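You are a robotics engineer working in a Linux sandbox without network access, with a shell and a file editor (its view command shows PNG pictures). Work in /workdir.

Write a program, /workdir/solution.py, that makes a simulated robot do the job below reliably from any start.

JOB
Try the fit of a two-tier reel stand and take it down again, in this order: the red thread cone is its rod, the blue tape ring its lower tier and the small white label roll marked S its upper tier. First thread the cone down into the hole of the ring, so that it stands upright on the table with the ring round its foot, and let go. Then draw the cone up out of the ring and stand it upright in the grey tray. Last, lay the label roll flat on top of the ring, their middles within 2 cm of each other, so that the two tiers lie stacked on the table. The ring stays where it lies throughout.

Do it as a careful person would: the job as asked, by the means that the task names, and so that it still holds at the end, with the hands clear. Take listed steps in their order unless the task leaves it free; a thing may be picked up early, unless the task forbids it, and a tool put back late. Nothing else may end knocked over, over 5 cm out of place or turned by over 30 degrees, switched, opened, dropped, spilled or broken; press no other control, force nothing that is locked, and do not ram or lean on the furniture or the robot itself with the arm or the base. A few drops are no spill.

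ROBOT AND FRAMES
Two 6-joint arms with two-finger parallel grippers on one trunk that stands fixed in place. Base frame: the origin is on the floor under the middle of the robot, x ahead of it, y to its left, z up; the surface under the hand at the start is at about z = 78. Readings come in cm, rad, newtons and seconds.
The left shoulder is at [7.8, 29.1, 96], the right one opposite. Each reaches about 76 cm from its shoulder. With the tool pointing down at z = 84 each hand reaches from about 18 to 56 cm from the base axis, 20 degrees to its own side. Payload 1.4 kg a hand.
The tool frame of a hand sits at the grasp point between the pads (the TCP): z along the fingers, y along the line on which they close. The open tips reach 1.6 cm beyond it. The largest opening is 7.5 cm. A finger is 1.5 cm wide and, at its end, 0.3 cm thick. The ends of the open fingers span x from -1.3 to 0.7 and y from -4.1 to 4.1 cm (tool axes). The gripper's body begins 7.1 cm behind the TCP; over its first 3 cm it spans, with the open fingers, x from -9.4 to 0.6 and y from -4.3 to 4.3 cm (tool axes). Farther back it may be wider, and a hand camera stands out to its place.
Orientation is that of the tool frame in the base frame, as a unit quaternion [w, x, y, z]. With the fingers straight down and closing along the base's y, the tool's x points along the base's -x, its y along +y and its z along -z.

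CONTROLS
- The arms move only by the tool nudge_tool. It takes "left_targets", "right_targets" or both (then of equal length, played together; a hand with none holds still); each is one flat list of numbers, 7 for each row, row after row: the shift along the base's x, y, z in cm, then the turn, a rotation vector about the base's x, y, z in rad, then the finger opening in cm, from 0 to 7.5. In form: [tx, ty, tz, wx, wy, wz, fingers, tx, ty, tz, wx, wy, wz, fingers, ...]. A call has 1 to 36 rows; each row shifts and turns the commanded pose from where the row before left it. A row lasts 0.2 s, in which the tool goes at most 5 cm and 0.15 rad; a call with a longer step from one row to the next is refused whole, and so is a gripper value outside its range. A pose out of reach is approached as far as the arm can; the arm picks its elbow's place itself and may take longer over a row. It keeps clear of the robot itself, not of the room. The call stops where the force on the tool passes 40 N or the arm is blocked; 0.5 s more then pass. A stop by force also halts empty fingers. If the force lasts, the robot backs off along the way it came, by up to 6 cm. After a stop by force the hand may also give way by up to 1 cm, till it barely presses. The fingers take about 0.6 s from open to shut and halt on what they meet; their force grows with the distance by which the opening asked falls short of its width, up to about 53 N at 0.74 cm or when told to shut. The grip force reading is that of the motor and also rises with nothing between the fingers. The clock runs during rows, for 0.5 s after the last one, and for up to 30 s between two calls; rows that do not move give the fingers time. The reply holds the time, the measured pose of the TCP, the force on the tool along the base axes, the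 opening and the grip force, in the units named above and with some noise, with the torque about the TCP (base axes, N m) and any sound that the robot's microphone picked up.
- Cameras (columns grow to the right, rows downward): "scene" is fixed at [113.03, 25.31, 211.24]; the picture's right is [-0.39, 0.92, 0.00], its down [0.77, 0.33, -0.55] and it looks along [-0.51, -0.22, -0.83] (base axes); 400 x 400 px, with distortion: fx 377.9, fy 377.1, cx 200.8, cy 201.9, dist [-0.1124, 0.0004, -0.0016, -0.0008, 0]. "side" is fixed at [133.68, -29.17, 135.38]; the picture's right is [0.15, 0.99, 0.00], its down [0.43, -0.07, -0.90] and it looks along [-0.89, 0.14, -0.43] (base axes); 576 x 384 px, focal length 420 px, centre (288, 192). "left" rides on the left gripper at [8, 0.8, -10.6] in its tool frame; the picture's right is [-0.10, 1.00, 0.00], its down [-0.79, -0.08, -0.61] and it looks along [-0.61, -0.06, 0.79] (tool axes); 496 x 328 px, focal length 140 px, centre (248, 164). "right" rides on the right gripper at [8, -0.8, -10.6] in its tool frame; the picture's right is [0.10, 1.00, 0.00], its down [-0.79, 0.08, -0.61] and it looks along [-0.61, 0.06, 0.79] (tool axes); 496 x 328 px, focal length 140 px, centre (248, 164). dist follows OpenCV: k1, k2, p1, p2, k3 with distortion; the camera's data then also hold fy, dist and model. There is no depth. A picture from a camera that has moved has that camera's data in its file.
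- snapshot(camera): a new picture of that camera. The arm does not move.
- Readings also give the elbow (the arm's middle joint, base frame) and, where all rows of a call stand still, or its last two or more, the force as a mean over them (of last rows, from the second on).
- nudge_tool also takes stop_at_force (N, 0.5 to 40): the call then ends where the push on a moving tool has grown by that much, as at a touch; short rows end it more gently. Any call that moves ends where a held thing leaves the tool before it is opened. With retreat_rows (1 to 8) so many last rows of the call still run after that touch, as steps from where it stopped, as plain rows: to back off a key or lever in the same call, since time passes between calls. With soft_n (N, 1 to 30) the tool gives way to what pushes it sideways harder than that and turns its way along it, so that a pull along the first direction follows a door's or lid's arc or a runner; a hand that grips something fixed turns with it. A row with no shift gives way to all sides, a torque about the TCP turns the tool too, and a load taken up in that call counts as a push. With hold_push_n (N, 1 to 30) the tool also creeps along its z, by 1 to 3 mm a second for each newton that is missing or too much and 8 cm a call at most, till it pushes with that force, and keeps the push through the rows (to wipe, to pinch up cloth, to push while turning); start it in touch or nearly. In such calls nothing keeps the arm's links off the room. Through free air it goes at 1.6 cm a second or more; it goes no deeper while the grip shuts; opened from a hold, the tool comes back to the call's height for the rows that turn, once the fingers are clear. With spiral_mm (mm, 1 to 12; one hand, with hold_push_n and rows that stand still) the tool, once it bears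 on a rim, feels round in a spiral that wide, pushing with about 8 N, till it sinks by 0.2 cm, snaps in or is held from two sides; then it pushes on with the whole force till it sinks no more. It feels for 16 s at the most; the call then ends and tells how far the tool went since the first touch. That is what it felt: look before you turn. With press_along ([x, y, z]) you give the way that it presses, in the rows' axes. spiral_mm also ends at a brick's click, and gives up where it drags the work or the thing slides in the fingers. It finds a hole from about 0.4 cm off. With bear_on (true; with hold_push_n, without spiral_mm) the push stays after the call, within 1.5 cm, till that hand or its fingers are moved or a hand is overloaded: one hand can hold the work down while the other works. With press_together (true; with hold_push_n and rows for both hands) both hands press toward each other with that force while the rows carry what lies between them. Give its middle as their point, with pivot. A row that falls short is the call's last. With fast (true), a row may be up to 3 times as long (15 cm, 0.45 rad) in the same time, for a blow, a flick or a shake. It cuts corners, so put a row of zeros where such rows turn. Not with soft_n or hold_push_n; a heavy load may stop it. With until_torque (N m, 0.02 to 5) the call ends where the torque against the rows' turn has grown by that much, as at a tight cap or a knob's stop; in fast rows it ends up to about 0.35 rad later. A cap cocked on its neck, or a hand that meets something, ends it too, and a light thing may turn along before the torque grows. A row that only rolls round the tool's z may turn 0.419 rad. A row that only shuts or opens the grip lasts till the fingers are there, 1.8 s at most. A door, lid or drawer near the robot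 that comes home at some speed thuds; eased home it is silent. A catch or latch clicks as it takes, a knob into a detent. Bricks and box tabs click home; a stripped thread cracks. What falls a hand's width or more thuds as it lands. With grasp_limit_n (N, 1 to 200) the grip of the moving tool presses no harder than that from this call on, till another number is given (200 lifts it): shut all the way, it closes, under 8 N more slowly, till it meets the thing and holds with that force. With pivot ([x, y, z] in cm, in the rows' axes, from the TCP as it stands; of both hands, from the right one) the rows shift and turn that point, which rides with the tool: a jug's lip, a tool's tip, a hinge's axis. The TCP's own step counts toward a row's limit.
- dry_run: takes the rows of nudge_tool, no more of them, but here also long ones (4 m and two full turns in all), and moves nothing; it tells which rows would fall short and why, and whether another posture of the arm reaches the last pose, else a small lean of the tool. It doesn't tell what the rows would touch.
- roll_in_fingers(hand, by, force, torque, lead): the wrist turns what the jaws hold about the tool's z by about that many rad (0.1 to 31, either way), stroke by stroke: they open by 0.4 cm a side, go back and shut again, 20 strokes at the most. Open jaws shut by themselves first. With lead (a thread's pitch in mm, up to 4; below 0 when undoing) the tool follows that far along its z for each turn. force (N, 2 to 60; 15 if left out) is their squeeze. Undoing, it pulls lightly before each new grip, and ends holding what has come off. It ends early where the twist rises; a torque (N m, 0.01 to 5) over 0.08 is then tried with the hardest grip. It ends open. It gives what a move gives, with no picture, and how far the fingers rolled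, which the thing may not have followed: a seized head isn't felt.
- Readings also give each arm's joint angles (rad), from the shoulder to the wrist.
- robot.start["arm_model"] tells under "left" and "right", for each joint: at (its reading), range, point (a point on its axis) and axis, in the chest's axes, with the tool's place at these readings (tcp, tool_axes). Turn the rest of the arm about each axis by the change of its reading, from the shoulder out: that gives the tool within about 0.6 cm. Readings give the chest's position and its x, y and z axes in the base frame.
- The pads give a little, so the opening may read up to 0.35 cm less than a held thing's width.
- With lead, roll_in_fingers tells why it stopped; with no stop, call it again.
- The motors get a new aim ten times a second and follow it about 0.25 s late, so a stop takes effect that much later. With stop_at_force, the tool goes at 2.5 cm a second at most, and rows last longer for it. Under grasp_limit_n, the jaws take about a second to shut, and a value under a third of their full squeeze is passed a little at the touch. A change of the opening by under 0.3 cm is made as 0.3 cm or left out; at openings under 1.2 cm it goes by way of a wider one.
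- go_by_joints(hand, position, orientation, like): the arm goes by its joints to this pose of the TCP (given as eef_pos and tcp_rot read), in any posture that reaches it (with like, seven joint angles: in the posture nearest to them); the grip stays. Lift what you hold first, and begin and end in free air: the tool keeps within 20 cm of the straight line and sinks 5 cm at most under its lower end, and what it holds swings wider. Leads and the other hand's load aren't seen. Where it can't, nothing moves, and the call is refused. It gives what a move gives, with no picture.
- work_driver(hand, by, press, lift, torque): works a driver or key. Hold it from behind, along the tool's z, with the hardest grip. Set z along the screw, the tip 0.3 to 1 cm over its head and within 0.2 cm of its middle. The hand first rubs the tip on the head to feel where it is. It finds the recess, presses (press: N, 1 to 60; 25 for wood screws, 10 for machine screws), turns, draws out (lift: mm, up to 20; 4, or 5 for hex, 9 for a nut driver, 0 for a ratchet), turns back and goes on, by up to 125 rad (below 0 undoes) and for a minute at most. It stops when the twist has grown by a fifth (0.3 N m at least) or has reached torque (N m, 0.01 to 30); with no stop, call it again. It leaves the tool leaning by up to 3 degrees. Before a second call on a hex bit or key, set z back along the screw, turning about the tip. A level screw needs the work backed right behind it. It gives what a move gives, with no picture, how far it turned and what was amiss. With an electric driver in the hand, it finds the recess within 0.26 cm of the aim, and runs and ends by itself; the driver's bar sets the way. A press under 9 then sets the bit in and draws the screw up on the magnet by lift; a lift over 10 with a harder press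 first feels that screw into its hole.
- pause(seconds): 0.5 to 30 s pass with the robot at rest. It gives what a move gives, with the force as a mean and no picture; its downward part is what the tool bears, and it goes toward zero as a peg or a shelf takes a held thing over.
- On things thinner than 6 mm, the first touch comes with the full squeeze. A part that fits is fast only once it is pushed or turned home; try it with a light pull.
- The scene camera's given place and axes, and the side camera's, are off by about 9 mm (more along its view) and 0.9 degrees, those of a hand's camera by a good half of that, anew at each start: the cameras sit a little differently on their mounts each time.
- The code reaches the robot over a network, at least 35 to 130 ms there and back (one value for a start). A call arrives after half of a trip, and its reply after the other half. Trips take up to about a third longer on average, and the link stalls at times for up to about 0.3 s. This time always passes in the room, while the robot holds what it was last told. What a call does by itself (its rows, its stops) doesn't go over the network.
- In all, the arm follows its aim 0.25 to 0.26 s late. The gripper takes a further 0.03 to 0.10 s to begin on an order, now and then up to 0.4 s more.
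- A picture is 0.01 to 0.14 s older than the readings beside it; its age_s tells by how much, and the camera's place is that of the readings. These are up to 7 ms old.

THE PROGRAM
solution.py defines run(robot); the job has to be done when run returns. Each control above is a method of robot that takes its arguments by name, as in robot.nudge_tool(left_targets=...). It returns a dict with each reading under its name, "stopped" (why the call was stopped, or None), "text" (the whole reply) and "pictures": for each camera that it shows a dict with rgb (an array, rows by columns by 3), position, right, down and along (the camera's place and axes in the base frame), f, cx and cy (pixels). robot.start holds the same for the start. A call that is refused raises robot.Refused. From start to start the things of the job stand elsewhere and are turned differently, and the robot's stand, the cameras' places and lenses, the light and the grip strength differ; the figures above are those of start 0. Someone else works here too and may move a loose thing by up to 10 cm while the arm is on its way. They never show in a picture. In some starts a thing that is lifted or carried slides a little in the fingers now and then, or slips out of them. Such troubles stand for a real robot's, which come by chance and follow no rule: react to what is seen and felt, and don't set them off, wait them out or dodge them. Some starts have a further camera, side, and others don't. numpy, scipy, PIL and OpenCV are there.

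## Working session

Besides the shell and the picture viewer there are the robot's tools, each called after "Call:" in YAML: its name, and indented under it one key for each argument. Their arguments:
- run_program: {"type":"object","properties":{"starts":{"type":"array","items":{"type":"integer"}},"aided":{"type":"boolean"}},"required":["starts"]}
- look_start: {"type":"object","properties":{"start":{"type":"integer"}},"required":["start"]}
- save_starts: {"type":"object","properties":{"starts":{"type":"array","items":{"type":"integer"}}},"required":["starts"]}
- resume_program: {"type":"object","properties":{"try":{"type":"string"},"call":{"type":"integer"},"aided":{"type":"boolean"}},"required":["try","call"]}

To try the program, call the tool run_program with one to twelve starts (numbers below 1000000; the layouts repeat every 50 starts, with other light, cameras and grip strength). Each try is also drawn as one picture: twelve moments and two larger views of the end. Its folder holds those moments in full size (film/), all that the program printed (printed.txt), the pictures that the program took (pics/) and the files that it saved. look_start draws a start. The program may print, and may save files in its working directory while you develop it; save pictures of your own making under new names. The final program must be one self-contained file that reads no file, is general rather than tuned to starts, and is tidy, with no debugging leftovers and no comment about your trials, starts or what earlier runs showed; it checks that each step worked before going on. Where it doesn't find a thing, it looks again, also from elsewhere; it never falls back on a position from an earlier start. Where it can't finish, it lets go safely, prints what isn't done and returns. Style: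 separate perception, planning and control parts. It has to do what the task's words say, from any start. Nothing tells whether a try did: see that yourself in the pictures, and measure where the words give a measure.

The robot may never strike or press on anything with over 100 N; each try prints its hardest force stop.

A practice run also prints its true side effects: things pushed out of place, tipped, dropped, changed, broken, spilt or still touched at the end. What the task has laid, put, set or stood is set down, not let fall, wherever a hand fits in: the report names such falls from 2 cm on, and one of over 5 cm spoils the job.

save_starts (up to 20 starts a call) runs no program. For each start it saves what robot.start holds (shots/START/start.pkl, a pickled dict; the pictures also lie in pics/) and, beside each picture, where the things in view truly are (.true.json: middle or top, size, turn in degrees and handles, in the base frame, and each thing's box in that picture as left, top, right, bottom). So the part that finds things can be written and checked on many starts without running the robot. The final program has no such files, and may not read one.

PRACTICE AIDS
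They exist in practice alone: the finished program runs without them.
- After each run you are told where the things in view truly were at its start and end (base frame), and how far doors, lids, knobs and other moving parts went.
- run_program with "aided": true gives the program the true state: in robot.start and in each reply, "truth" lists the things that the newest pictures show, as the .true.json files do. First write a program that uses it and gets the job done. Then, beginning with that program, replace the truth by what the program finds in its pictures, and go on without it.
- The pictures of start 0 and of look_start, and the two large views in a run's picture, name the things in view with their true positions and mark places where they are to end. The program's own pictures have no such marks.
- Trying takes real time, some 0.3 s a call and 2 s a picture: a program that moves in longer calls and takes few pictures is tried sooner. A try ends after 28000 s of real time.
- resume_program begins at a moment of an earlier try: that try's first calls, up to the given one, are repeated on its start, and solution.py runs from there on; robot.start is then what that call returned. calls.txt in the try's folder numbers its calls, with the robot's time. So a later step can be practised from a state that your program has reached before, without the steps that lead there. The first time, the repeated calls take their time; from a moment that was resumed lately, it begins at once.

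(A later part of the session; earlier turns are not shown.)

```bash
cd /workdir && ls runs/007_start0 && cat runs/007_start0/out.txt | head -150
```

```text
calls.txt
film
film.png
log.pkl
out.txt
ov005.jpg
ov008.jpg
ov010.jpg
ov012.jpg
ov014.jpg
ov016.jpg
ov018.jpg
ov020.jpg
ov022.jpg
ov024.jpg
ov026.jpg
ov028.jpg
ov030.jpg
ov032.jpg
ov037.jpg
ov039.jpg
ov042.jpg
ov044.jpg
ov046.jpg
ov048.jpg
ov050.jpg
ov052.jpg
ov054.jpg
ov056.jpg
ov058.jpg
ov060.jpg
ov062.jpg
ov064.jpg
ov066.jpg
ov068.jpg
ov070.jpg
ov075.jpg
ov081.jpg
ov084.jpg
ov086.jpg
ov088.jpg
ov090.jpg
ov092.jpg
ov094.jpg
ov096.jpg
ov098.jpg
ov100.jpg
pics
printed.txt
solution.py
survey thread cone [34.41 19.92 78.88] 1.0
survey label roll [ 48.16 -39.65  78.99] 1.0
survey tape ring [39.91  2.44 79.53] 1.0
survey tray [50.35 35.84 79.6 ] 1.0
survey thread cone [34.74 21.74 78.38] 1.0
survey label roll [ 46.47 -36.65  78.23] 1.0
survey tape ring [38.59  5.15 78.62] 1.0
survey tray [50.87 37.77 81.02] 0.99
 send [ -1.27 -30.26   3.49] moved [ -1.68 -29.92   3.32] lead [ 0.41 -0.34  0.17] F [0.3, 2.0, 0.4] w 7.5 0.1   t 3.6
 send [18.66 14.39  4.52] moved [18.68 14.43  4.84] lead [-0.02 -0.04 -0.32] F [-1.7, -1.0, 1.3] w 7.5 0.0   t 7.2
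mount [-0.69 -0.35  0.64] [ 0.13 -0.03 -0.07] 0.97
 send [-23.81  -5.22  -5.98] moved [-23.46  -5.31  -6.04] lead [-0.37  0.05 -0.26] F [0.4, 3.1, 2.2] w 7.5 0.1   t 9.8
  saw thread cone [37.16 17.67 78.73] lean 2.6 sup 1.00 seen 1.00
   level [ 0.73 -2.43  0.84] sd [0.29 1.6  3.47] chi 0.49
  saw label roll [ 48.96 -38.85  79.2 ] lean 0.8 sup 0.89 seen 1.00
   level [ 1.2   0.04 -0.76] sd [0.67 1.21 1.42] chi 0.69
  saw tape ring [40.97  1.89 77.95] lean 1.6 sup 1.00 seen 0.97
   level [-0.05 -0.95 -1.23] sd [0.32 0.89 0.91] chi 1.84
LOOK 5 left tcp [24.48 24.74 98.08] err [-2.4  1.9  1.4] -0.17 cone [36.9  18.74 78.  ] T[36.8, 19.2] z78.0 t0 | roll [ 48.78 -39.    78.  ] T[48.6, -39.3] z78.0 t0 | ring [40.64  2.19 78.  ] T[40.5, 2.6] z78.0 t0
== put thread cone tape ring tilt 28.0
 send [0. 0. 0.] moved [ 0.02 -0.01 -0.01] lead [-0.4   0.06 -0.25] F [0.7, 0.2, 1.7] w 7.5 0.0   t 11.0
 send [ 8.29 -4.41 -6.92] moved [ 7.67 -4.04 -7.39] lead [ 0.22 -0.31  0.22] F [-4.8, 1.6, -2.4] w 7.5 0.2   t 13.5
  saw thread cone [36.72 18.73 78.05] lean 1.3 sup 1.00 seen 1.00
   level [0.05 0.39 1.21] sd [0.16 1.18 2.39] chi 0.27
  saw tape ring [40.8   1.81 77.89] lean 1.0 sup 1.00 seen 0.80
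   level [-0.11 -0.98 -0.16] sd [0.25 0.75 0.8 ] chi 1.47
LOOK 8 left tcp [32.19 20.69 90.63] err [-2.9  1.9  1. ] -0.2 cone [36.83 18.78 78.  ] T[36.8, 19.2] z78.0 t0 | ring [40.84  2.2  78.  ] T[40.5, 2.6] z78.0 t0
miss [ 0.13 -0.27  0.27]
 send [ 4.6  -1.66 -4.45] moved [ 4.57 -1.68 -4.25] lead [ 0.26 -0.29  0.02] F [-3.2, 1.3, -1.2] w 7.5 0.1   t 17.1
  saw thread cone [36.66 18.8  78.05] lean 1.7 sup 0.98 seen 1.00
   level [0.05 0.97 1.35] sd [0.12 0.88 1.48] chi 1.12
  saw label roll [ 48.52 -36.07  78.94] lean 6.5 sup 0.86 seen 1.00
   level [ 0.94 -4.92 -4.27] sd [0.43 1.01 1.05] chi 37.08
  saw tape ring [40.7   2.04 77.98] lean 0.6 sup 1.00 seen 0.87
   level [-0.02 -0.55 -0.29] sd [0.19 0.62 0.63] chi 0.77
LOOK 10 left tcp [36.73 19.   86.34] err [-2.8  1.9  1. ] -0.23 cone [36.75 18.73 78.  ] T[36.8, 19.2] z78.0 t0 | roll* [ 48.8  -35.99  78.82] ax[-4.2  4.8] T[48.6, -39.3] z78.0 t0 | ring [40.71  2.19 78.  ] T[40.5, 2.6] z78.0 t0
miss [ 0.21 -0.34  0.06]
 send [ 0.21 -0.34  0.06] moved [ 0.32 -0.37  0.02] lead [ 0.14 -0.26  0.06] F [-3.4, 1.3, 0.1] w 7.5 0.1   t 18.1
  saw thread cone [36.65 18.81 78.04] lean 1.3 sup 0.98 seen 1.00
   level [0.04 0.73 1.06] sd [0.12 0.83 1.4 ] chi 0.8
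  saw tape ring [40.74  2.03 77.95] lean 0.6 sup 1.00 seen 0.87
   level [-0.05 -0.57 -0.26] sd [0.19 0.62 0.64] chi 0.92
LOOK 12 left tcp [37.04 18.66 86.33] err [-2.8  1.9  0.9] -0.24 cone [36.72 18.76 78.  ] T[36.8, 19.2] z78.0 t0 | ring [40.71  2.21 78.  ] T[40.5, 2.6] z78.0 t0
miss [-0.13  0.03  0.07]
 send [0. 0. 0.] moved [ 0.04 -0.15  0.07] lead [ 0.1  -0.11 -0.02] F [-3.8, 1.3, 0.0] w 5.25 25.8   t 20.3
  saw thread cone [36.73 18.65 78.08] lean 1.4 sup 0.97 seen 0.73
  saw tape ring [40.79  2.15 77.99] lean 0.6 sup 1.00 seen 1.00
   level [-0.01 -0.34 -0.43] sd [0.18 0.59 0.6 ] chi 0.69
LOOK 14 left tcp [37.06 18.53 86.4 ] err [-3.   2.1  0.7] -0.23 cone* [36.71 18.66 78.09] ax[-1.2  0.5] T[36.8, 19.1] z78.0 t0 | ring [40.8   2.24 78.  ] T[40.5, 2.6] z78.0 t0
 send [0.  0.  1.2] moved [-0.43  0.14  0.3 ] lead [ 0.52 -0.25  0.88] F [-0.4, 0.1, -3.7] w 5.25 26.7   t 21.8
  saw thread cone [36.1  18.87 78.41] lean 0.1 sup 0.98 seen 0.72
  saw tape ring [40.92  2.16 77.97] lean 0.5 sup 1.00 seen 0.96
   level [-0.03 -0.36 -0.29] sd [0.19 0.61 0.62] chi 0.49
LOOK 16 left tcp [36.62 18.68 86.72] err [-3.1  2.1  0.4] -0.22 cone* [36.09 18.88 78.42] ax[0. 0.] T[36.3, 19.2] z78.2 t1 | ring [40.94  2.27 78.  ] T[40.5, 2.6] z78.0 t0
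 send [ 0.62 -0.22  1.2 ] moved [ 0.69 -0.21  1.38] lead [ 0.45 -0.26  0.7 ] F [-0.4, 0.6, -3.3] w 5.25 25.7   t 23.2
  saw thread cone [36.81 18.66 79.77] lean 0.7 sup 0.95 seen 0.72
  saw label roll [ 48.78 -35.74  78.39] lean 0.5 sup 0.81 seen 1.00
   level [ 0.39  0.51 -0.01] sd [0.53 1.   1.05] chi 0.59
  saw tape ring [41.02  2.29 77.99] lean 0.3 sup 1.00 seen 1.00
   level [-0.01 -0.26 -0.22] sd [0.19 0.61 0.62] chi 0.27
LOOK 18 left tcp [37.28 18.49 88.08] err [-3.3  2.2  0.2] -0.22 cone* [36.81 18.66 79.77] ax[-0.5  0.2] T[36.9, 19.0] z79.6 t1 | roll [ 49.84 -37.6   78.  ] T[48.6, -39.3] z78.0 t0 | ring [41.03  2.34 78.  ] T[40.5, 2.6] z78.0 t0
 send [-0.1  -0.01  2.28] moved [-0.04 -0.09  2.07] lead [ 0.4  -0.17  0.91] F [0.2, -0.4, -4.8] w 5.25 25.5   t 25.1
  saw thread cone [36.71 18.61 81.86] lean 0.4 sup 0.98 seen 0.72
  saw tape ring [40.99  2.26 78.01] lean 0.2 sup 1.00 seen 1.00
   level [ 0.01 -0.16 -0.18] sd [0.2  0.64 0.65] chi 0.13
LOOK 20 left tcp [37.22 18.43 90.14] err [-3.3  2.2  0.1] -0.22 cone* [36.71 18.61 81.86] ax[-0.3  0.2] T[36.9, 19.0] z81.6 t1 | ring [41.    2.28 78.  ] T[40.5, 2.6] z78.0 t0
 send [  3.71 -16.26  -0.71] moved [  4.   -15.98  -0.07] lead [ 0.1  -0.45  0.27] F [-3.9, 3.1, -1.7] w 5.06 29.7   t 28.2
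  saw thread cone [40.67  2.78 81.66] lean 1.9 sup 1.00 seen 0.72
  saw tape ring [40.16  1.98 78.17] lean 0.2 sup 0.98 seen 0.69
   level [ 0.17 -0.09  0.18] sd [0.15 0.68 0.8 ] chi 0.14
LOOK 22 left tcp [41.19  2.49 89.91] err [-3.4  2.2  0.1] -0.38 cone* [40.69  2.79 81.5 ] ax[-0.8  1.7] T[41.0, 3.5] z81.4 t1 | ring [40.19  1.98 78.  ] T[40.5, 2.6] z78.0 t0
miss [-0.5  -0.93  0.55]
 send [-0.5  -0.93  0.55] moved [-0.4  -1.14  0.63] lead [ 0.   -0.24  0.19] F [-5.5, 6.2, -3.3] w 5.06 29.3   t 29.3
  saw thread cone [40.23  1.78 82.15] lean 0.9 sup 1.00 seen 0.72
  saw label roll [ 49.35 -38.47  78.11] lean 0.7 sup 0.80 seen 0.55
   level [ 0.11  0.41 -0.59] sd [0.66 1.72 2.18] chi 0.14
  saw tape ring [40.1   1.98 78.03] lean 0.1 sup 0.97 seen 0.70
   level [ 0.03  0.03 -0.06] sd [0.15 0.75 0.76] chi 0.03
LOOK 24 left tcp [40.73  1.36 90.56] err [-3.3  2.2  0.1] -0.4 cone* [40.22  1.78 82.12] ax[-0.4  0.8] T[40.6, 2.4] z82.1 t0 | roll [ 49.33 -38.82  78.  ] T[48.6, -39.3] z78.0 t0 | ring [40.1   1.98 78.  ] T[40.5, 2.6] z78.0 t0
miss [-0.17  0.22 -0.07]
 send [-0.17  0.22 -0.97] moved [-0.11  0.05 -0.77] lead [-0.05 -0.07 -0.01] F [0.9, -0.9, 0.2] w 5.06 29.6   t 30.3
  saw thread cone [40.09  1.87 81.35] lean 0.9 sup 1.00 seen 0.72
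  saw tape ring [40.14  2.   78.  ] lean 0.1 sup 0.97 seen 0.70
   level [-0.  -0.1 -0. ] sd [0.15 0.75 0.73] chi 0.02
LOOK 26 left tcp [40.6   1.46 89.78] err [-3.4  2.2  0.1] -0.4 cone* [40.09  1.88 81.35] ax[-0.5  0.8] T[40.4, 2.5] z81.3 t0 | ring [40.14  2.01 78.  ] T[40.5, 2.6] z78.0 t0
miss [ 0.02  0.15 -0.2 ]
 send [ 0.02  0.15 -1.5 ] moved [ 0.09  0.08 -1.4 ] lead [-0.13  0.01 -0.11] F [0.6, 0.3, 2.2] w 5.06 29.1   t 31.8
  saw thread cone [40.18  1.99 79.93] lean 0.7 sup 1.00 seen 0.66
  saw tape ring [40.2   2.06 77.97] lean 0.2 sup 0.99 seen 0.72
   level [-0.03 -0.12 -0.11] sd [0.13 0.68 0.69] chi 0.07
LOOK 28 left tcp [40.64  1.56 88.39] err [-3.4  2.3  0.2] -0.39 cone* [40.18  1.99 79.95] ax[-0.6  0.3] T[40.4, 2.5] z79.9 t1 | ring [40.19  2.08 78.  ] T[40.5, 2.6] z78.0 t0
miss [-0.02  0.17 -0.09]
 send [ 0.   0.  -1.5] moved [ 0.03 -0.1  -1.42] lead [-0.16  0.11 -0.19] F [-1.2, 0.7, 1.0] w 5.06 29.5   t 33.2
  saw thread cone [40.2   1.93 78.55] lean 0.5 sup 1.00 seen 0.40
  saw tape ring [40.17  2.01 77.99] lean 0.1 sup 0.97 seen 0.67
   level [-0.01  0.04  0.05] sd [0.12 0.66 0.67] chi 0.01
LOOK 30 left tcp [40.64  1.49 86.98] err [-3.4  2.2  0.2] -0.38 cone* [40.2   1.93 78.56] ax[-0.5 -0.2] T[40.5, 2.5] z78.5 t1 | ring [40.17  2.01 78.  ] T[40.5, 2.6] z78.0 t0
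gap 0.56
 send [ 0.    0.   -0.91] moved [ 0.56 -0.43 -0.29] lead [-0.72  0.54 -0.81] F [2.0, -1.4, 3.0] w 4.86 26.3   t 34.8
  saw thread cone [40.75  1.44 78.04] lean 3.6 sup 0.79 seen 0.30
  saw tape ring [40.16  2.03 77.99] lean 0.1 sup 0.97 seen 0.75
   level [-0.01  0.03  0.06] sd [0.12 0.61 0.62] chi 0.01
LOOK 32 left tcp [41.15  1.08 86.64] err [-3.4  2.2  0.2] -0.38 cone* [40.75  1.44 78.05] ax[-2.8  2.2] T[40.7, 2.3] z78.0 t1 | ring [40.17  2.03 78.  ] T[40.5, 2.6] z78.0 t0
gap 0.05
 send [0. 0. 0.] moved [0.07 0.03 0.04] lead [-0.79  0.5  -0.85] F [0.2, -0.6, 1.1] w 7.46 0.0   t 36.2
 send [-1.87  1.5   4.39] moved [-2.07  1.55  3.32] lead [-0.59  0.45  0.22] F [2.9, -1.9, -1.2] w 7.46 0.0   t 39.1
 send [-3.09  2.54  4.  ] moved [-2.98  2.35  4.3 ] lead [-0.69  0.65 -0.08] F [3.5, -3.2, 1.2] w 7.46 0.0   t 40.9
  saw thread cone [41.25  1.31 77.88] lean 3.8 sup 0.89 seen 0.60
   level [-0.12 -2.7  -2.73] sd [0.23 2.29 5.02] chi 2.8
  saw tape ring [40.34  2.28 78.1 ] lean 0.3 sup 0.98 seen 0.73
   level [ 0.1   0.02 -0.33] sd [0.19 0.87 0.86] chi 0.31
LOOK 37 left tcp [36.07  5.14 94.27] err [-3.4  2.3  0.3] -0.34 cone [40.73  1.82 78.  ] T[40.8, 2.2] z78.0 t0 | ring [40.34  2.26 78.  ] T[40.5, 2.6] z78.0 t0
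 send [-3.19  2.96  3.81] moved [-3.13  2.97  3.89] lead [-0.75  0.64 -0.16] F [3.9, -2.8, 2.4] w 7.46 0.1   t 43.4
  saw thread cone [41.15  1.78 77.81] lean 0.5 sup 0.98 seen 0.54
   level [-0.19  0.14 -0.52] sd [0.31 2.33 5.17] chi 0.35
  saw tape ring [40.39  2.46 78.17] lean 0.1 sup 0.96 seen 0.65
   level [ 0.17  0.02 -0.11] sd [0.23 1.01 0.99] chi 0.35
LOOK 39 left tcp [32.93  8.2  98.15] err [-3.5  2.3  0.1] -0.34 cone [40.83  2.02 78.  ] T[40.8, 2.2] z78.0 t0 | ring [40.43  2.42 78.  ] T[40.5, 2.6] z78.0 t0
== put thread cone tray tilt 28.0
 send [0. 0. 0.] moved [ 0.03 -0.05  0.01] lead [-0.78  0.69 -0.17] F [2.7, -2.5, 1.2] w 7.46 0.1   t 44.7
 send [ 4.91 -3.82 -7.09] moved [ 4.54 -3.45 -6.99] lead [-0.41  0.33 -0.27] F [-6.0, 4.0, -2.3] w 7.46 0.2   t 46.8
  saw thread cone [40.79  1.77 77.96] lean 0.5 sup 1.00 seen 0.50
   level [-0.04 -0.26 -0.4 ] sd [0.17 2.12 4.45] chi 0.03
  saw tape ring [40.29  2.29 78.1 ] lean 0.2 sup 0.96 seen 0.67
   level [0.1  0.24 0.05] sd [0.16 0.79 0.77] chi 0.27
LOOK 42 left tcp [37.44  4.76 91.17] err [-3.5  2.3  0.1] -0.35 cone [40.67  1.88 78.  ] T[40.8, 2.2] z78.0 t0 | ring [40.33  2.25 78.  ] T[40.5, 2.6] z78.0 t0
miss [-0.5   0.14 -0.27]
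 send [-0.5   0.14 -0.27] moved [-0.25  0.01 -0.09] lead [-0.66  0.46 -0.45] F [-0.3, 1.3, 0.5] w 7.46 0.0   t 47.7
  saw thread cone [40.76  1.69 77.91] lean 0.4 sup 1.00 seen 0.59
   level [-0.09  0.1  -0.4 ] sd [0.17 1.71 3.91] chi 0.27
  saw tape ring [40.24  2.15 78.05] lean 0.1 sup 0.97 seen 0.67
   level [ 0.05 -0.09 -0.12] sd [0.16 0.8  0.79] chi 0.09
LOOK 44 left tcp [37.13  4.83 91.09] err [-3.5  2.3  0. ] -0.33 cone [40.6   1.78 78.  ] T[40.8, 2.2] z78.0 t0 | ring [40.24  2.15 78.  ] T[40.5, 2.6] z78.0 t0
miss [-0.25 -0.02 -0.19]
 send [ 4.28 -3.63 -4.24] moved [ 4.15 -3.55 -4.18] lead [-0.53  0.37 -0.52] F [-2.0, 3.4, 1.7] w 7.46 0.1   t 51.4
  saw thread cone [40.4   1.65 78.05] lean 2.0 sup 0.97 seen 0.67
   level [0.05 1.39 1.39] sd [0.12 0.9  1.58] chi 2.08
  saw tape ring [40.13  1.91 78.05] lean 0.2 sup 0.98 seen 0.70
   level [ 0.05 -0.06  0.18] sd [0.12 0.61 0.62] chi 0.15
LOOK 46 left tcp [41.27  1.3  86.85] err [-3.5  2.1 -0.2] -0.39 cone [40.55  1.49 78.  ] T[40.8, 2.2] z78.0 t0 | ring [40.15  1.9  78.  ] T[40.5, 2.6] z78.0 t0
miss [-0.57  0.06 -0.45]
 send [-0.57  0.06 -0.45] moved [-0.25  0.06 -0.47] lead [-0.85  0.37 -0.5 ] F [-7.2, 4.8, 0.0] w 7.46 0.0   t 52.5
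  saw thread cone [40.47  1.57 77.92] lean 0.9 sup 1.00 seen 0.62
   level [-0.08  0.25  0.83] sd [0.12 1.39 2.16] chi 0.47
  saw tape ring [40.14  1.98 78.  ] lean 0.3 sup 0.96 seen 0.70
   level [ 0.   -0.02  0.27] sd [0.12 0.62 0.63] chi 0.15
LOOK 48 left tcp [41.01  1.42 86.39] err [-3.6  2.1 -0.2] -0.35 cone [40.53  1.58 78.  ] T[40.8, 2.2] z78.0 t0 | ring [40.15  1.98 78.  ] T[40.5, 2.6] z78.0 t0
miss [-0.33  0.03  0.01]
 send [-0.33  0.03  0.01] moved [-0.15 -0.13 -0.04] lead [-1.03  0.54 -0.45] F [-0.5, 0.4, 0.1] w 7.46 0.1   t 53.3
  saw thread cone [40.43  1.56 77.98] lean 0.9 sup 0.95 seen 0.64
```

```bash
cd /workdir && cat src/a_head.py src/b_percept.py
```

```text
"""Try the fit of a two-tier reel stand and take it down again.

The left hand threads the cone into the ring, lets go, draws it out and stands it in the tray.
The right hand takes the label roll by its wall, one finger in the core, and lays it on the ring.
Lengths are in cm, angles in rad, places in the base frame. A thing's origin is the middle of its foot.
"""
import copy
from dataclasses import dataclass
from typing import Callable

import cv2
import numpy as np
from scipy.ndimage import gaussian_filter1d, map_coordinates
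from scipy.spatial.transform import Rotation

TABLE_Z = 78.0
WORK_AREA = np.array([[20.0, -62.0], [80.0, 62.0]])
UP = np.array([0.0, 0.0, 1.0])

CONE_PROFILE = ((3.0, 0.5), (3.4, 1.05), (2.3, 9.95), (1.3, 10.3))  # (radius, height) of the red thread
CONE_RADIUS, CONE_HEIGHT = 3.4, 11.8
RING_RADIUS, RING_BLUE_RADIUS, RING_HOLE_RADIUS, RING_HEIGHT = 5.62, 4.11, 3.8, 2.45
ROLL_RADIUS, ROLL_HOLE_RADIUS, ROLL_HEIGHT = 4.52, 1.22, 5.8
TRAY_HALF, TRAY_HEIGHT, TRAY_FLOOR = np.array([10.0, 7.0]), 4.0, 0.4

FULL_OPENING = 7.5
FINGER_TIP = 1.6    # tool z of the finger's end
FINGER_FACE = 0.65  # tool x of its straight face, the one toward the hand camera
FINGER_SECTIONS = np.array([  # tool z, thickness, tool x of the sloped face
    [1.45, 0.28, -0.42], [1.0, 0.36, -0.83], [0.5, 0.46, -1.34], [0.0, 0.55, -1.74], [-1.0, 0.73, -2.35],
    [-2.0, 1.09, -2.93], [-3.0, 1.54, -3.32], [-4.0, 1.98, -3.8], [-5.0, 2.35, -4.3]])


class Failure(Exception):
    """A step that cannot be finished."""


class Setback(Exception):
    """Something went otherwise than planned, and the step is worth another try."""


# ---------------------------------------------------------------------------------------------- geometry

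def turn(vector):
    return Rotation.from_rotvec(vector).as_matrix()


def turn_vector(matrix):
    return Rotation.from_matrix(matrix).as_rotvec()


def norm(vector):
    return float(np.linalg.norm(vector))


def unit(vector):
    return vector / np.maximum(np.linalg.norm(vector, axis=-1, keepdims=True), 1e-12)


def level(vector):
    """The horizontal part of a vector."""
    return vector * [1.0, 1.0, 0.0]


def at_height(place, z):
    return np.array([place[0], place[1], z])


def turn_between(a, b):
    """Rotation vector of the shortest turn that takes direction a to direction b."""
    axis = np.cross(a, b)
    return unit(axis) * np.arctan2(norm(axis), a @ b)


def circle(radius, z, count):
    angles = np.arange(count) * 2 * np.pi / count
    return np.stack([radius * np.cos(angles), radius * np.sin(angles), np.full(count, float(z))], 1)


class Pose:
    def __init__(self, position, axes=None):
        self.position = np.array(position, float)
        self.axes = np.eye(3) if axes is None else np.array(axes, float)

    def __matmul__(self, other):
        return Pose(self.apply(other.position), self.axes @ other.axes)

    def apply(self, points):
        return np.asarray(points) @ self.axes.T + self.position

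    def inverse(self):
        return Pose(-self.position @ self.axes, self.axes.T)

    def shifted(self, shift):
        return Pose(self.position + shift, self.axes)

    @property
    def axis(self):
        return self.axes[:, 2]

    @property
    def lean(self):
        return norm(turn_between(UP, self.axis))


# -------------------------------------------------------------------------------------------- perception

RED, BLUE, BRIGHT, COOL = range(4)           # colour layers in which edges are sought
LEAST_EDGE = np.array([6.0, 6.0, 8.0, 4.0])  # grey levels per pixel, for each layer


def camera_pose(picture):
    axes = np.stack([picture["right"], picture["down"], picture["along"]], 1)
    return Pose(picture["position"], Rotation.from_matrix(axes).as_matrix())


class View:
    """A picture with its camera, and a mask of what the robot or a nearer thing hides in it."""

    def __init__(self, picture):
        self.rgb = np.asarray(picture["rgb"], np.float32)
        self.camera = camera_pose(picture)
        self.focal = np.array([picture["f"], picture.get("fy", picture["f"])])
        self.centre = np.array([picture["cx"], picture["cy"]])
        self.distortion = np.array(picture.get("dist", np.zeros(5)), float)
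        self.size = np.array(self.rgb.shape[1::-1])
        self.hidden = np.zeros(self.rgb.shape[:2], np.uint8)
        red, green, blue = np.moveaxis(self.rgb, 2, 0)
        self.layers = np.stack([red - green, blue - (red + green) / 2, (red + green + blue) / 3,
                                110 * np.log((blue + 10) / (red + 10))])
        self.smooth = cv2.GaussianBlur(self.rgb, (0, 0), 0.8) + 3.0

    def project(self, points):
        local = (points - self.camera.position) @ self.camera.axes
        depth = np.maximum(local[..., 2], 0.5)
        x, y = local[..., 0] / depth, local[..., 1] / depth
        if self.distortion.any():
            k1, k2, p1, p2, k3 = self.distortion[:5]
            r2 = np.minimum(x * x + y * y, 1.5)
            gain = 1 + r2 * (k1 + r2 * (k2 + r2 * k3))
            x, y = (x * gain + 2 * p1 * x * y + p2 * (r2 + 2 * x * x),
                    y * gain + 2 * p2 * x * y + p1 * (r2 + 2 * y * y))
        return np.stack([x, y], -1) * self.focal + self.centre

    def point_at(self, pixel, z):
        """Where the ray through a pixel meets a level plane, or None."""
        flat = (np.asarray(pixel, float) - self.centre) / self.focal
        flat = cv2.undistortPoints(flat.reshape(1, 1, 2), np.eye(3), self.distortion).ravel()
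        ray = self.camera.axes @ [flat[0], flat[1], 1.0]
        depth = (z - self.camera.position[2]) / min(ray[2], -1e-9)
        return self.camera.position + depth * ray if 0 < depth < 400 else None

    def lookup(self, image, pixels):
        index = np.clip(np.rint(pixels), 0, self.size - 1).astype(int)
        return image[index[..., 1], index[..., 0]]

    def shows(self, pixels):
        inside = np.all((pixels > 2) & (pixels < self.size - 3), -1)
        return inside & (self.lookup(self.hidden, pixels) == 0)

    def behind(self, parts):
        """This view, without what the convex hulls of these point sets cover."""
        mask = np.zeros_like(self.hidden)
        for points in parts:
            if np.min((points - self.camera.position) @ self.camera.axis) > 0.5:
                pixels = np.clip(np.rint(self.project(points)), -5000, 5000).astype(np.int32)
                cv2.fillConvexPoly(mask, cv2.convexHull(pixels), 1)
        view = copy.copy(self)
        view.hidden = self.hidden | cv2.dilate(mask, np.ones((5, 5), np.uint8))
        return view


# An outline is an array of edge samples in a thing's own frame, as seen from an eye. Each row holds the point,
# the edge's direction, a direction toward the side on which the layer is higher, and that layer.

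def edge_rows(points, along, higher, layer):
    rows = np.empty((len(points), 10))
    rows[:, :3], rows[:, 3:6], rows[:, 6:9], rows[:, 9] = points, along, higher, layer
    return rows


def line_edge(start, end, higher, layer, spacing=0.4):
    start, end = np.asarray(start, float), np.asarray(end, float)
    count = max(1, round(norm(end - start) / spacing))
    share = (np.arange(count)[:, None] + 0.5) / count
    return edge_rows(start + share * (end - start), unit(end - start), higher, layer)


def rim_edge(radius, z, layer, higher_inside=True, count=64):
    outward = circle(1.0, 0.0, count)
    return edge_rows(circle(radius, z, count), np.cross(UP, outward), -outward if higher_inside else outward, layer)


def faces_eye(lower, upper, eye, count=64):
    """Which parts of the band between two (radius, height) points of a round thing face the eye."""
    return ((upper[1] - lower[1]) * (circle(1.0, 0.0, count) @ eye - lower[0])
            + (lower[0] - upper[0]) * (eye[2] - lower[1])) > 0


def round_silhouette(profile, eye, layer):
    """Silhouette of a convex round thing: a list of its rims, from the foot up, and then of its flanks."""
    closed = [(0.0, profile[0][1]), *profile, (0.0, profile[-1][1])]
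    facing = [faces_eye(a, b, eye) for a, b in zip(closed, closed[1:])]
    edges = [rim_edge(*point, layer)[facing[i] != facing[i + 1]] for i, point in enumerate(profile)]
    for (r0, z0), (r1, z1) in zip(profile, profile[1:]):
        cosine = (r0 + (r1 - r0) / (z1 - z0) * (eye[2] - z0)) / max(norm(eye[:2]), 1e-6)
        if abs(cosine) < 0.98:
            for angle in np.arctan2(eye[1], eye[0]) + np.array([-1, 1]) * np.arccos(cosine):
                outward = np.array([np.cos(angle), np.sin(angle), 0.0])
                edges.append(line_edge(r0 * outward + z0 * UP, r1 * outward + z1 * UP, -outward, layer))
    return edges


def cone_outline(eye):
    rows = np.vstack(round_silhouette(CONE_PROFILE, eye, RED))
    aside = np.abs(rows[:, :3] @ unit(np.cross(UP, eye)))
    return rows[(rows[:, 2] < CONE_PROFILE[2][1] - 0.01) | (aside > 1.6)]  # the white neck hides the rest


def ring_outline(eye):
    profile = ((RING_RADIUS, 0.0), (RING_RADIUS, RING_HEIGHT))
    near_rim = rim_edge(*profile[1], BRIGHT)[faces_eye(*profile, eye)]
    core = rim_edge(RING_BLUE_RADIUS, RING_HEIGHT, BLUE, higher_inside=False)
    return np.vstack([*round_silhouette(profile, eye, BLUE), near_rim, core])


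def roll_outline(_eye):
    return np.vstack([rim_edge(ROLL_RADIUS, ROLL_HEIGHT, BRIGHT),
                      rim_edge(ROLL_HOLE_RADIUS, ROLL_HEIGHT, BRIGHT, higher_inside=False, count=20)])


def tray_sides():
    """Start, end and outward direction of each side of the tray's foot."""
    corners = np.array([[1, 1, 0], [-1, 1, 0], [-1, -1, 0], [1, -1, 0]]) * np.append(TRAY_HALF, 0.0)
    return [(a, b, unit(np.cross(b - a, UP))) for a, b in zip(corners, np.roll(corners, -1, 0))]


def tray_outline(eye):
    edges = []
    for start, end, outward in tray_sides():
        height = 0.0 if (eye - start) @ outward > 0 else TRAY_HEIGHT
        edges.append(line_edge(start + height * UP, end + height * UP, -outward, COOL, spacing=0.7)[1:-1])
    return np.vstack(edges)


def finger_lines(opening, side):
    """The outer and the inner silhouette line of one finger, in the tool frame."""
    z, thickness, slope_x = FINGER_SECTIONS.T
    outer = np.stack([np.full_like(z, FINGER_FACE), side * (opening / 2 + thickness), z], 1)
    inner = np.stack([slope_x, np.full_like(z, side * opening / 2), z], 1)
    return outer, inner


def gripper_outline(opening):
    edges = []
    for side in (-1, 1):
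        outer, inner = finger_lines(opening, side)
        for line, away in ((outer, side), (inner[:7], -side)):
            edges += [line_edge(a, b, [0, away, 0], BRIGHT, spacing=0.25) for a, b in zip(line, line[1:])]
        tip = [FINGER_FACE, side * (opening / 2 + 0.1), FINGER_TIP]
        edges.append(edge_rows([tip] * 3, [0, 1, 0], [0, 0, 1], BRIGHT))
    return np.vstack(edges)


def gripper_parts(opening):
    """Point sets whose hulls cover the fingers and the gripper's body, in the tool frame."""
    parts = [np.array([[x, y, z] for x in (FINGER_FACE, -9.4) for y in (-6.0, 6.0) for z in (-6.5, -13.0)])]
    for side in (-1, 1):
        outer, inner = finger_lines(opening, side)
        tip = [FINGER_FACE, side * opening / 2, FINGER_TIP]
        root = [[FINGER_FACE, side * (opening / 2 + y), -7.0] for y in (0.0, 3.2)]
        parts += [np.vstack([tip, outer[:5], inner[:5]]), np.vstack([outer[4:], inner[4:], root])]
    return parts


@dataclass
class Fit:
    pose: Pose
    covariance: np.ndarray  # of the shift (base axes) and the turn (own axes)
    support: float          # share of the outline's samples in view that lie on an edge
    seen: float             # share of the outline that is in view


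def seek_edges(view, rows, pose, reach):
    """For each outline sample in view: the nearest strong edge across it, its normal, and whether there is one."""
    points = pose.apply(rows[:, :3])
    pixels = view.project(points)
    along = unit(view.project(points + 0.01 * rows[:, 3:6] @ pose.axes.T) - pixels)
    higher = view.project(points + 0.01 * rows[:, 6:9] @ pose.axes.T) - pixels
    normal = along[:, ::-1] * [-1, 1]
    normal *= np.where(np.sum(normal * higher, 1) < 0, -1, 1)[:, None]
    step, margin = 0.25, 8
    offsets = np.arange(-reach / step - margin, reach / step + margin + 1) * step
    probes = (pixels[:, None, None] + offsets[:, None, None] * normal[:, None, None]
              + np.array([-0.7, 0.0, 0.7])[:, None] * along[:, None, None])
    layer = np.broadcast_to(rows[:, 9, None, None], probes.shape[:-1])
    profile = map_coordinates(view.layers, [layer, probes[..., 1], probes[..., 0]], order=1, mode="nearest")
    slope = gaussian_filter1d(profile.mean(2), 2.5, axis=1, order=1, mode="nearest") / step
    is_peak = (slope >= np.roll(slope, 1, 1)) & (slope > np.roll(slope, -1, 1)) & (np.abs(offsets) <= reach)
    best = np.argmax(is_peak * slope / (1 + (offsets / reach) ** 2), 1).clip(1, len(offsets) - 2)
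    index = np.arange(len(rows))
    before, peak, after = (slope[index, best + k] for k in (-1, 0, 1))
    offset = offsets[best] + step * 0.5 * np.clip((before - after) / (before - 2 * peak + after - 1e-9), -1, 1)
    edges = pixels + offset[:, None] * normal
    found = is_peak[index, best] & (peak > LEAST_EDGE[rows[:, 9].astype(int)]) & view.shows(edges)
    return edges, normal, found


def fit_outline(view, outline, guess, spread, reaches=(6, 4, 2, 2)):
    """Shift and turn a thing till its outline lies on the picture's edges; spread is how far it may be off."""
    spread = np.maximum(np.array(spread, float), 1e-5)
    change, pose = np.zeros(6), guess
    for reach in reaches:
        rows = outline(pose.inverse().apply(view.camera.position))
        in_view = view.shows(view.project(pose.apply(rows[:, :3])))
        if in_view.sum() < 12:
            return None
        edges, normal, found = seek_edges(view, rows[in_view], pose, reach)
        local, edges, normal = rows[in_view][found, :3], edges[found], normal[found]
        for _ in range(5):
            points = pose.apply(local)
            pixels = view.project(points)
            miss = np.sum((pixels - edges) * normal, 1)
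            pull = np.stack([np.sum((view.project(points + 0.01 * e) - pixels) * normal, 1) / 0.01
                             for e in np.eye(3)], 1)
            jacobian = np.hstack([pull, np.cross(local, pull @ pose.axes)])
            weight = 1 / (1 + (miss / (0.25 * reach)) ** 2) / (0.5 * reach) ** 2
            covariance = np.linalg.inv(jacobian.T @ (jacobian * weight[:, None]) + np.diag(spread ** -2))
            change -= covariance @ (jacobian.T @ (weight * miss) + change / spread ** 2)
            pose = Pose(guess.position + change[:3], guess.axes @ turn(change[3:]))
    return Fit(pose, covariance, np.sum(np.abs(miss) < 0.9) / in_view.sum(), in_view.mean())


def in_work_area(place):
    return bool(np.all((place[:2] > WORK_AREA[0]) & (place[:2] < WORK_AREA[1])))


def colour_patches(view, channel, ratio, height, width):
    """Places on the table of the patches in which one colour channel prevails and that are of a likely size."""
    others = np.delete(view.smooth, channel, 2).max(2)
    mask = (view.smooth[..., channel] > ratio * others + 6) & (view.hidden == 0)
    mask = cv2.morphologyEx(mask.astype(np.uint8), cv2.MORPH_CLOSE, np.ones((3, 3), np.uint8))
    count, labels, stats, _ = cv2.connectedComponentsWithStats(mask)
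    places = []
    for label in sorted(range(1, count), key=lambda i: -stats[i, cv2.CC_STAT_AREA])[:10]:
        hull = cv2.moments(cv2.convexHull(cv2.findNonZero((labels == label).astype(np.uint8))))
        if hull["m00"] < 30:
            continue
        place = view.point_at([hull["m10"] / hull["m00"], hull["m01"] / hull["m00"]], TABLE_Z + height)
        if place is not None and in_work_area(place):
            depth = (place - view.camera.position) @ view.camera.axis
            if 0.3 < np.sqrt(hull["m00"]) * depth / view.focal[0] / width < 2.2:
                places.append(at_height(place, TABLE_Z))
    return places[:4]


def table_grid(spacing):
    x, y = (np.arange(low, high, spacing) for low, high in WORK_AREA.T)
    return np.stack(np.meshgrid(x, y, [TABLE_Z], indexing="ij"), -1).reshape(-1, 3)


def best_places(places, scores, least, count=3):
    """Indices of the best scores, each a few cm from the better ones."""
    scores, chosen = scores.copy(), []
    while len(chosen) < count and len(scores) and scores.max() > least:
        chosen.append(int(np.argmax(scores)))
        scores[np.linalg.norm(places - places[chosen[-1]], axis=1) < 4.0] = -np.inf
    return chosen


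def cone_guesses(view):
    return [Pose(place) for place in colour_patches(view, 0, 1.9, 5.0, 7.5)]


def ring_guesses(view):
    return [Pose(place) for place in colour_patches(view, 2, 1.3, 1.3, 10.0)]


def roll_guesses(view, lift=0.0):
    """Places where a bright disc with a dark middle stands out from its surroundings."""
    places = table_grid(0.5) + lift * UP
    places = places[view.shows(view.project(places + ROLL_HEIGHT * UP))]
    brightness = np.log(view.smooth.mean(2))
    hole, face, around = (view.lookup(brightness, view.project(places[:, None] + circle(r, ROLL_HEIGHT, n)))
                          for r, n in ((0.0, 1), (2.9, 12), (5.8, 12)))
    dimmest = np.sort(face, 1)[:, 1]
    scores = np.minimum(dimmest - hole[:, 0], 2 * (dimmest - np.median(around, 1)))
    return [Pose(places[i]) for i in best_places(places, scores, 0.2)]


def tray_guesses(view):
    """Places and turns at which a cool grey box stands out from the warmer table all round."""
    red, green, blue = np.log(np.moveaxis(view.smooth, 2, 0))
    coolness, brightness = blue - red, green
    greyish = (np.abs(coolness) < 0.45) & (np.abs(green - red) < 0.35)
    places = table_grid(1.5)
    places = places[view.shows(view.project(places))]
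    scores = []
    yaws = np.arange(18) * np.pi / 18
    for yaw in yaws:
        axes, contrast, valid = turn(yaw * UP), [], []
        for start, end, outward in tray_sides():
            line = (start + np.linspace(0.12, 0.88, 5)[:, None] * (end - start)) @ axes.T
            outward = axes @ outward
            far = (view.camera.position - places - line[0]) @ outward < 0
            line = places[:, None] + line + (TRAY_HEIGHT * far)[:, None, None] * UP
            inner, outer = view.project(line - 1.3 * outward), view.project(line + 1.3 * outward)
            step = view.lookup(coolness, inner) - view.lookup(coolness, outer)
            lighter = view.lookup(brightness, inner) > view.lookup(brightness, outer) - 0.4
            contrast.append(np.clip(step / 0.3, -1, 1) * view.lookup(greyish, inner) * lighter)
            valid.append(view.shows(inner) & view.shows(outer))
        contrast, valid = np.hstack(contrast), np.hstack(valid)
        scores.append(np.sum(contrast * valid, 1) / np.maximum(valid.sum(1), 14))
    scores = np.array(scores)
    return [Pose(places[i], turn(yaws[np.argmax(scores[:, i])] * UP))
            for i in best_places(places, scores.max(0), 0.4)]


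def round_hull(profile):
    return [np.vstack([circle(radius, z, 24) for radius, z in profile])]


def ring_walls():
    rims = np.stack([circle(r, z, 16) for r in (RING_HOLE_RADIUS, RING_RADIUS) for z in (0.0, RING_HEIGHT)], 1)
    return list(np.concatenate([rims, np.roll(rims, 1, 0)], 1))


def tray_walls():
    return [np.array([a, b, a + TRAY_HEIGHT * UP, b + TRAY_HEIGHT * UP]) for a, b, _ in tray_sides()]


@dataclass(frozen=True, eq=False)
class Thing:
    name: str
    radius: float
    height: float
    parts: list           # point sets whose hulls make it up
    outline: Callable
    guesses: Callable
    least_support: float
    is_round: bool = True


CONE = Thing("thread cone", CONE_RADIUS, CONE_HEIGHT, round_hull(((3.0, 0.0), *CONE_PROFILE, (1.3, CONE_HEIGHT))),
             cone_outline, cone_guesses, 0.65)
RING = Thing("tape ring", RING_RADIUS, RING_HEIGHT, ring_walls(), ring_outline, ring_guesses, 0.6)
ROLL = Thing("label roll", ROLL_RADIUS, ROLL_HEIGHT, round_hull(((ROLL_RADIUS, 0.0), (ROLL_RADIUS, ROLL_HEIGHT))),
             roll_outline, roll_guesses, 0.6)
TRAY = Thing("tray", norm(TRAY_HALF), TRAY_HEIGHT, tray_walls(), tray_outline, tray_guesses, 0.55, is_round=False)
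THINGS = (CONE, ROLL, RING, TRAY)


def fit_thing(view, thing, guess, rise=0.0, lean=0.0, shift=3.0, reaches=(6, 4, 2, 2)):
    """Fit a thing near a guess; it may also be higher or lower by about rise, and lean by about lean."""
    spread = [shift, shift, rise, lean, lean, 0.0 if thing.is_round else 0.2]
    fit = fit_outline(view, thing.outline, guess, spread, reaches)
    return fit if fit and fit.support >= thing.least_support and fit.seen >= 0.3 else None


def find_thing(view, thing, guess=None, rise=0.0, lean=0.0):
    """Fit a thing where it is expected, or else wherever it stands on the table. None if it is not in view."""
    expected = guess and fit_thing(view, thing, guess, rise, lean)
    if expected and expected.support > 0.8:
        return expected
    fits = [expected] + [fit_thing(view, thing, place, rise, lean) for place in thing.guesses(view)]
    return max(filter(None, fits), key=lambda fit: fit.support * np.sqrt(fit.seen), default=None)


class HandEye:
    """How one hand and its camera truly lie, given what the motors read.

    The camera's mount is measured on the fingers. The tool's turn and height errors are tracked by a Kalman
    filter, from things that are known to stand upright on the table.
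    """

    def __init__(self, picture, reading):
        self.given_mount = reading.inverse() @ camera_pose(picture)
        self.mount = self.given_mount
        self.is_calibrated = False
        self.error = np.zeros(4)  # turn about the tool's axes, height
        self.covariance = np.diag([0.06, 0.06, 0.06, 1.0]) ** 2

    def true_pose(self, reading):
        return Pose(reading.position + self.error[3] * UP, reading.axes @ turn(self.error[:3]))

    def reading_for(self, pose):
        return Pose(pose.position - self.error[3] * UP, pose.axes @ turn(-self.error[:3]))

    def reading_of(self, picture):
        return camera_pose(picture) @ self.given_mount.inverse()

    def camera(self, reading):
        return self.true_pose(reading) @ self.mount

    def calibrate(self, picture, opening):
        view = View(picture)
        view.camera = self.given_mount
        rows = gripper_outline(opening)
        fit = fit_outline(view, lambda _eye: rows, Pose(np.zeros(3)), [0.5] * 3 + [0.006] * 3, (16, 10, 6, 3, 2, 2))
        if fit and fit.support > 0.8:
            self.mount, self.is_calibrated = fit.pose.inverse() @ self.given_mount, True
        trace("mount", fit.pose.position, np.degrees(turn_vector(fit.pose.axes)), fit.support)  #DBG

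    def drift(self, distance, angle):
        """The errors change as the arm moves."""
        turned, risen = 0.001 + 0.0003 * distance + 0.02 * angle, 0.05 + 0.015 * distance + 0.6 * angle
        self.covariance += np.diag([turned, turned, turned, risen]) ** 2

    def doubt(self):
        """How much higher or lower, and how far aslant, an upright thing may seem."""
        lean = np.sqrt(np.max(np.diag(self.covariance)[:3]))
        return 0.8 + np.sqrt(self.covariance[3, 3]) + 15 * lean, 0.05 + lean

    def level_by(self, fit, floor, reading):
        """Learn from a thing that stands at this height. False if it cannot be standing there."""
        tool = self.true_pose(reading)
        arm = fit.pose.position - tool.position
        miss = np.array([fit.pose.position[2] - floor, *turn_between(UP, fit.pose.axis)[:2]])
        effect = np.column_stack([np.vstack([np.cross(arm, UP) @ tool.axes, tool.axes[:2]]), [1, 0, 0]])
        noise = fit.covariance[2:5, 2:5] + np.diag([0.06 + 0.006 * norm(arm), 0.008, 0.008]) ** 2
        inverse = np.linalg.inv(effect @ self.covariance @ effect.T + noise)
        trace("   level", miss * [1, 57.3, 57.3], "sd", np.sqrt(np.diag(noise)) * [1, 57.3, 57.3], "chi", miss @ inverse @ miss)  #DBG
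        if miss @ inverse @ miss > 20:
            return False
        gain = self.covariance @ effect.T @ inverse
        self.error -= gain @ miss
        self.covariance -= gain @ effect @ self.covariance
        return True


class Table:
    """Where the things were last seen."""

    def __init__(self):
        self.poses = {}

    def floor_under(self, thing, place):
        """The height at which a thing would stand at this place."""
        ring, tray = self.poses.get(RING), self.poses.get(TRAY)
        if thing is ROLL and ring and norm(level(place - ring.position)) < 4.0:
            return TABLE_Z + RING_HEIGHT
        if thing in (CONE, ROLL) and tray and np.all(np.abs(tray.inverse().apply(place)[:2]) < TRAY_HALF - 1.5):
            return TABLE_Z + TRAY_FLOOR
        return TABLE_Z

    def clear_view(self, view, thing):
        """The view without what other things may hide of this one."""
        if thing not in self.poses:
            return view
        place = self.poses[thing].position
        toward_eye = unit(level(view.camera.position - place))
        parts = [pose.apply(part) for other, pose in self.poses.items() if other is not thing for part in other.parts]
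        return view.behind([part for part in parts if np.max((part - place) @ toward_eye) > 0.5
                            and np.max(part[:, 2]) > place[2] + 0.5 * (thing is ROLL) * ROLL_HEIGHT])

    def survey(self, picture, things):
        """Note roughly where a fixed camera shows these things. Returns those that it shows."""
        view = View(picture)
        fits = {thing: find_thing(view, thing, None, rise=1.0, lean=0.02) for thing in things}
        for thing, fit in fits.items():
            if fit:
                self.poses[thing] = upright(fit.pose, TABLE_Z)
                trace("survey", thing.name, fit.pose.position, fit.support)  #DBG
        return [thing for thing, fit in fits.items() if fit]

    def observe(self, view, eye, reading, wanted, held):
        """Update the things from a hand camera's view, seeking the wanted ones all over the table.

        Returns a dict of the things seen, which tells for each whether it stands upright on its floor.
        """
        standing, in_camera = {}, {}
        for thing in THINGS:
            guess = self.poses.get(thing)
            clear = self.clear_view(view, thing)
            rise, lean = eye.doubt()
            if thing is held:
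                fit = fit_thing(clear, thing, guess, rise=1.0, lean=0.15, shift=1.0, reaches=(12, 8, 5, 3, 2, 2))
            elif thing in wanted:
                fit = find_thing(clear, thing, guess, rise, lean if thing.is_round else 0.0)
            else:
                fit = guess and thing.is_round and fit_thing(clear, thing, guess, rise, lean)
                fit = fit if fit and fit.support > 0.8 and fit.seen > 0.5 else None
            if not fit:
                continue
            trace("  saw", thing.name, fit.pose.position, "lean %.1f sup %.2f seen %.2f" % (np.degrees(fit.pose.lean), fit.support, fit.seen))  #DBG
            self.poses[thing], in_camera[thing] = fit.pose, view.camera.inverse() @ fit.pose
            floor = self.floor_under(thing, fit.pose.position)
            standing[thing] = thing is not held and (not thing.is_round or eye.level_by(fit, floor, reading))
            view.camera = eye.camera(reading)
        for thing, pose in in_camera.items():
            self.poses[thing] = pose = view.camera @ pose
            if standing[thing]:
                pose = upright(pose, self.floor_under(thing, pose.position))
                fit = fit_thing(self.clear_view(view, thing), thing, pose, reaches=(3, 2))
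                self.poses[thing] = fit.pose if fit else pose
        return standing


def upright(pose, z):
    return Pose(at_height(pose.position, z), turn(turn_between(pose.axis, UP)) @ pose.axes)
```

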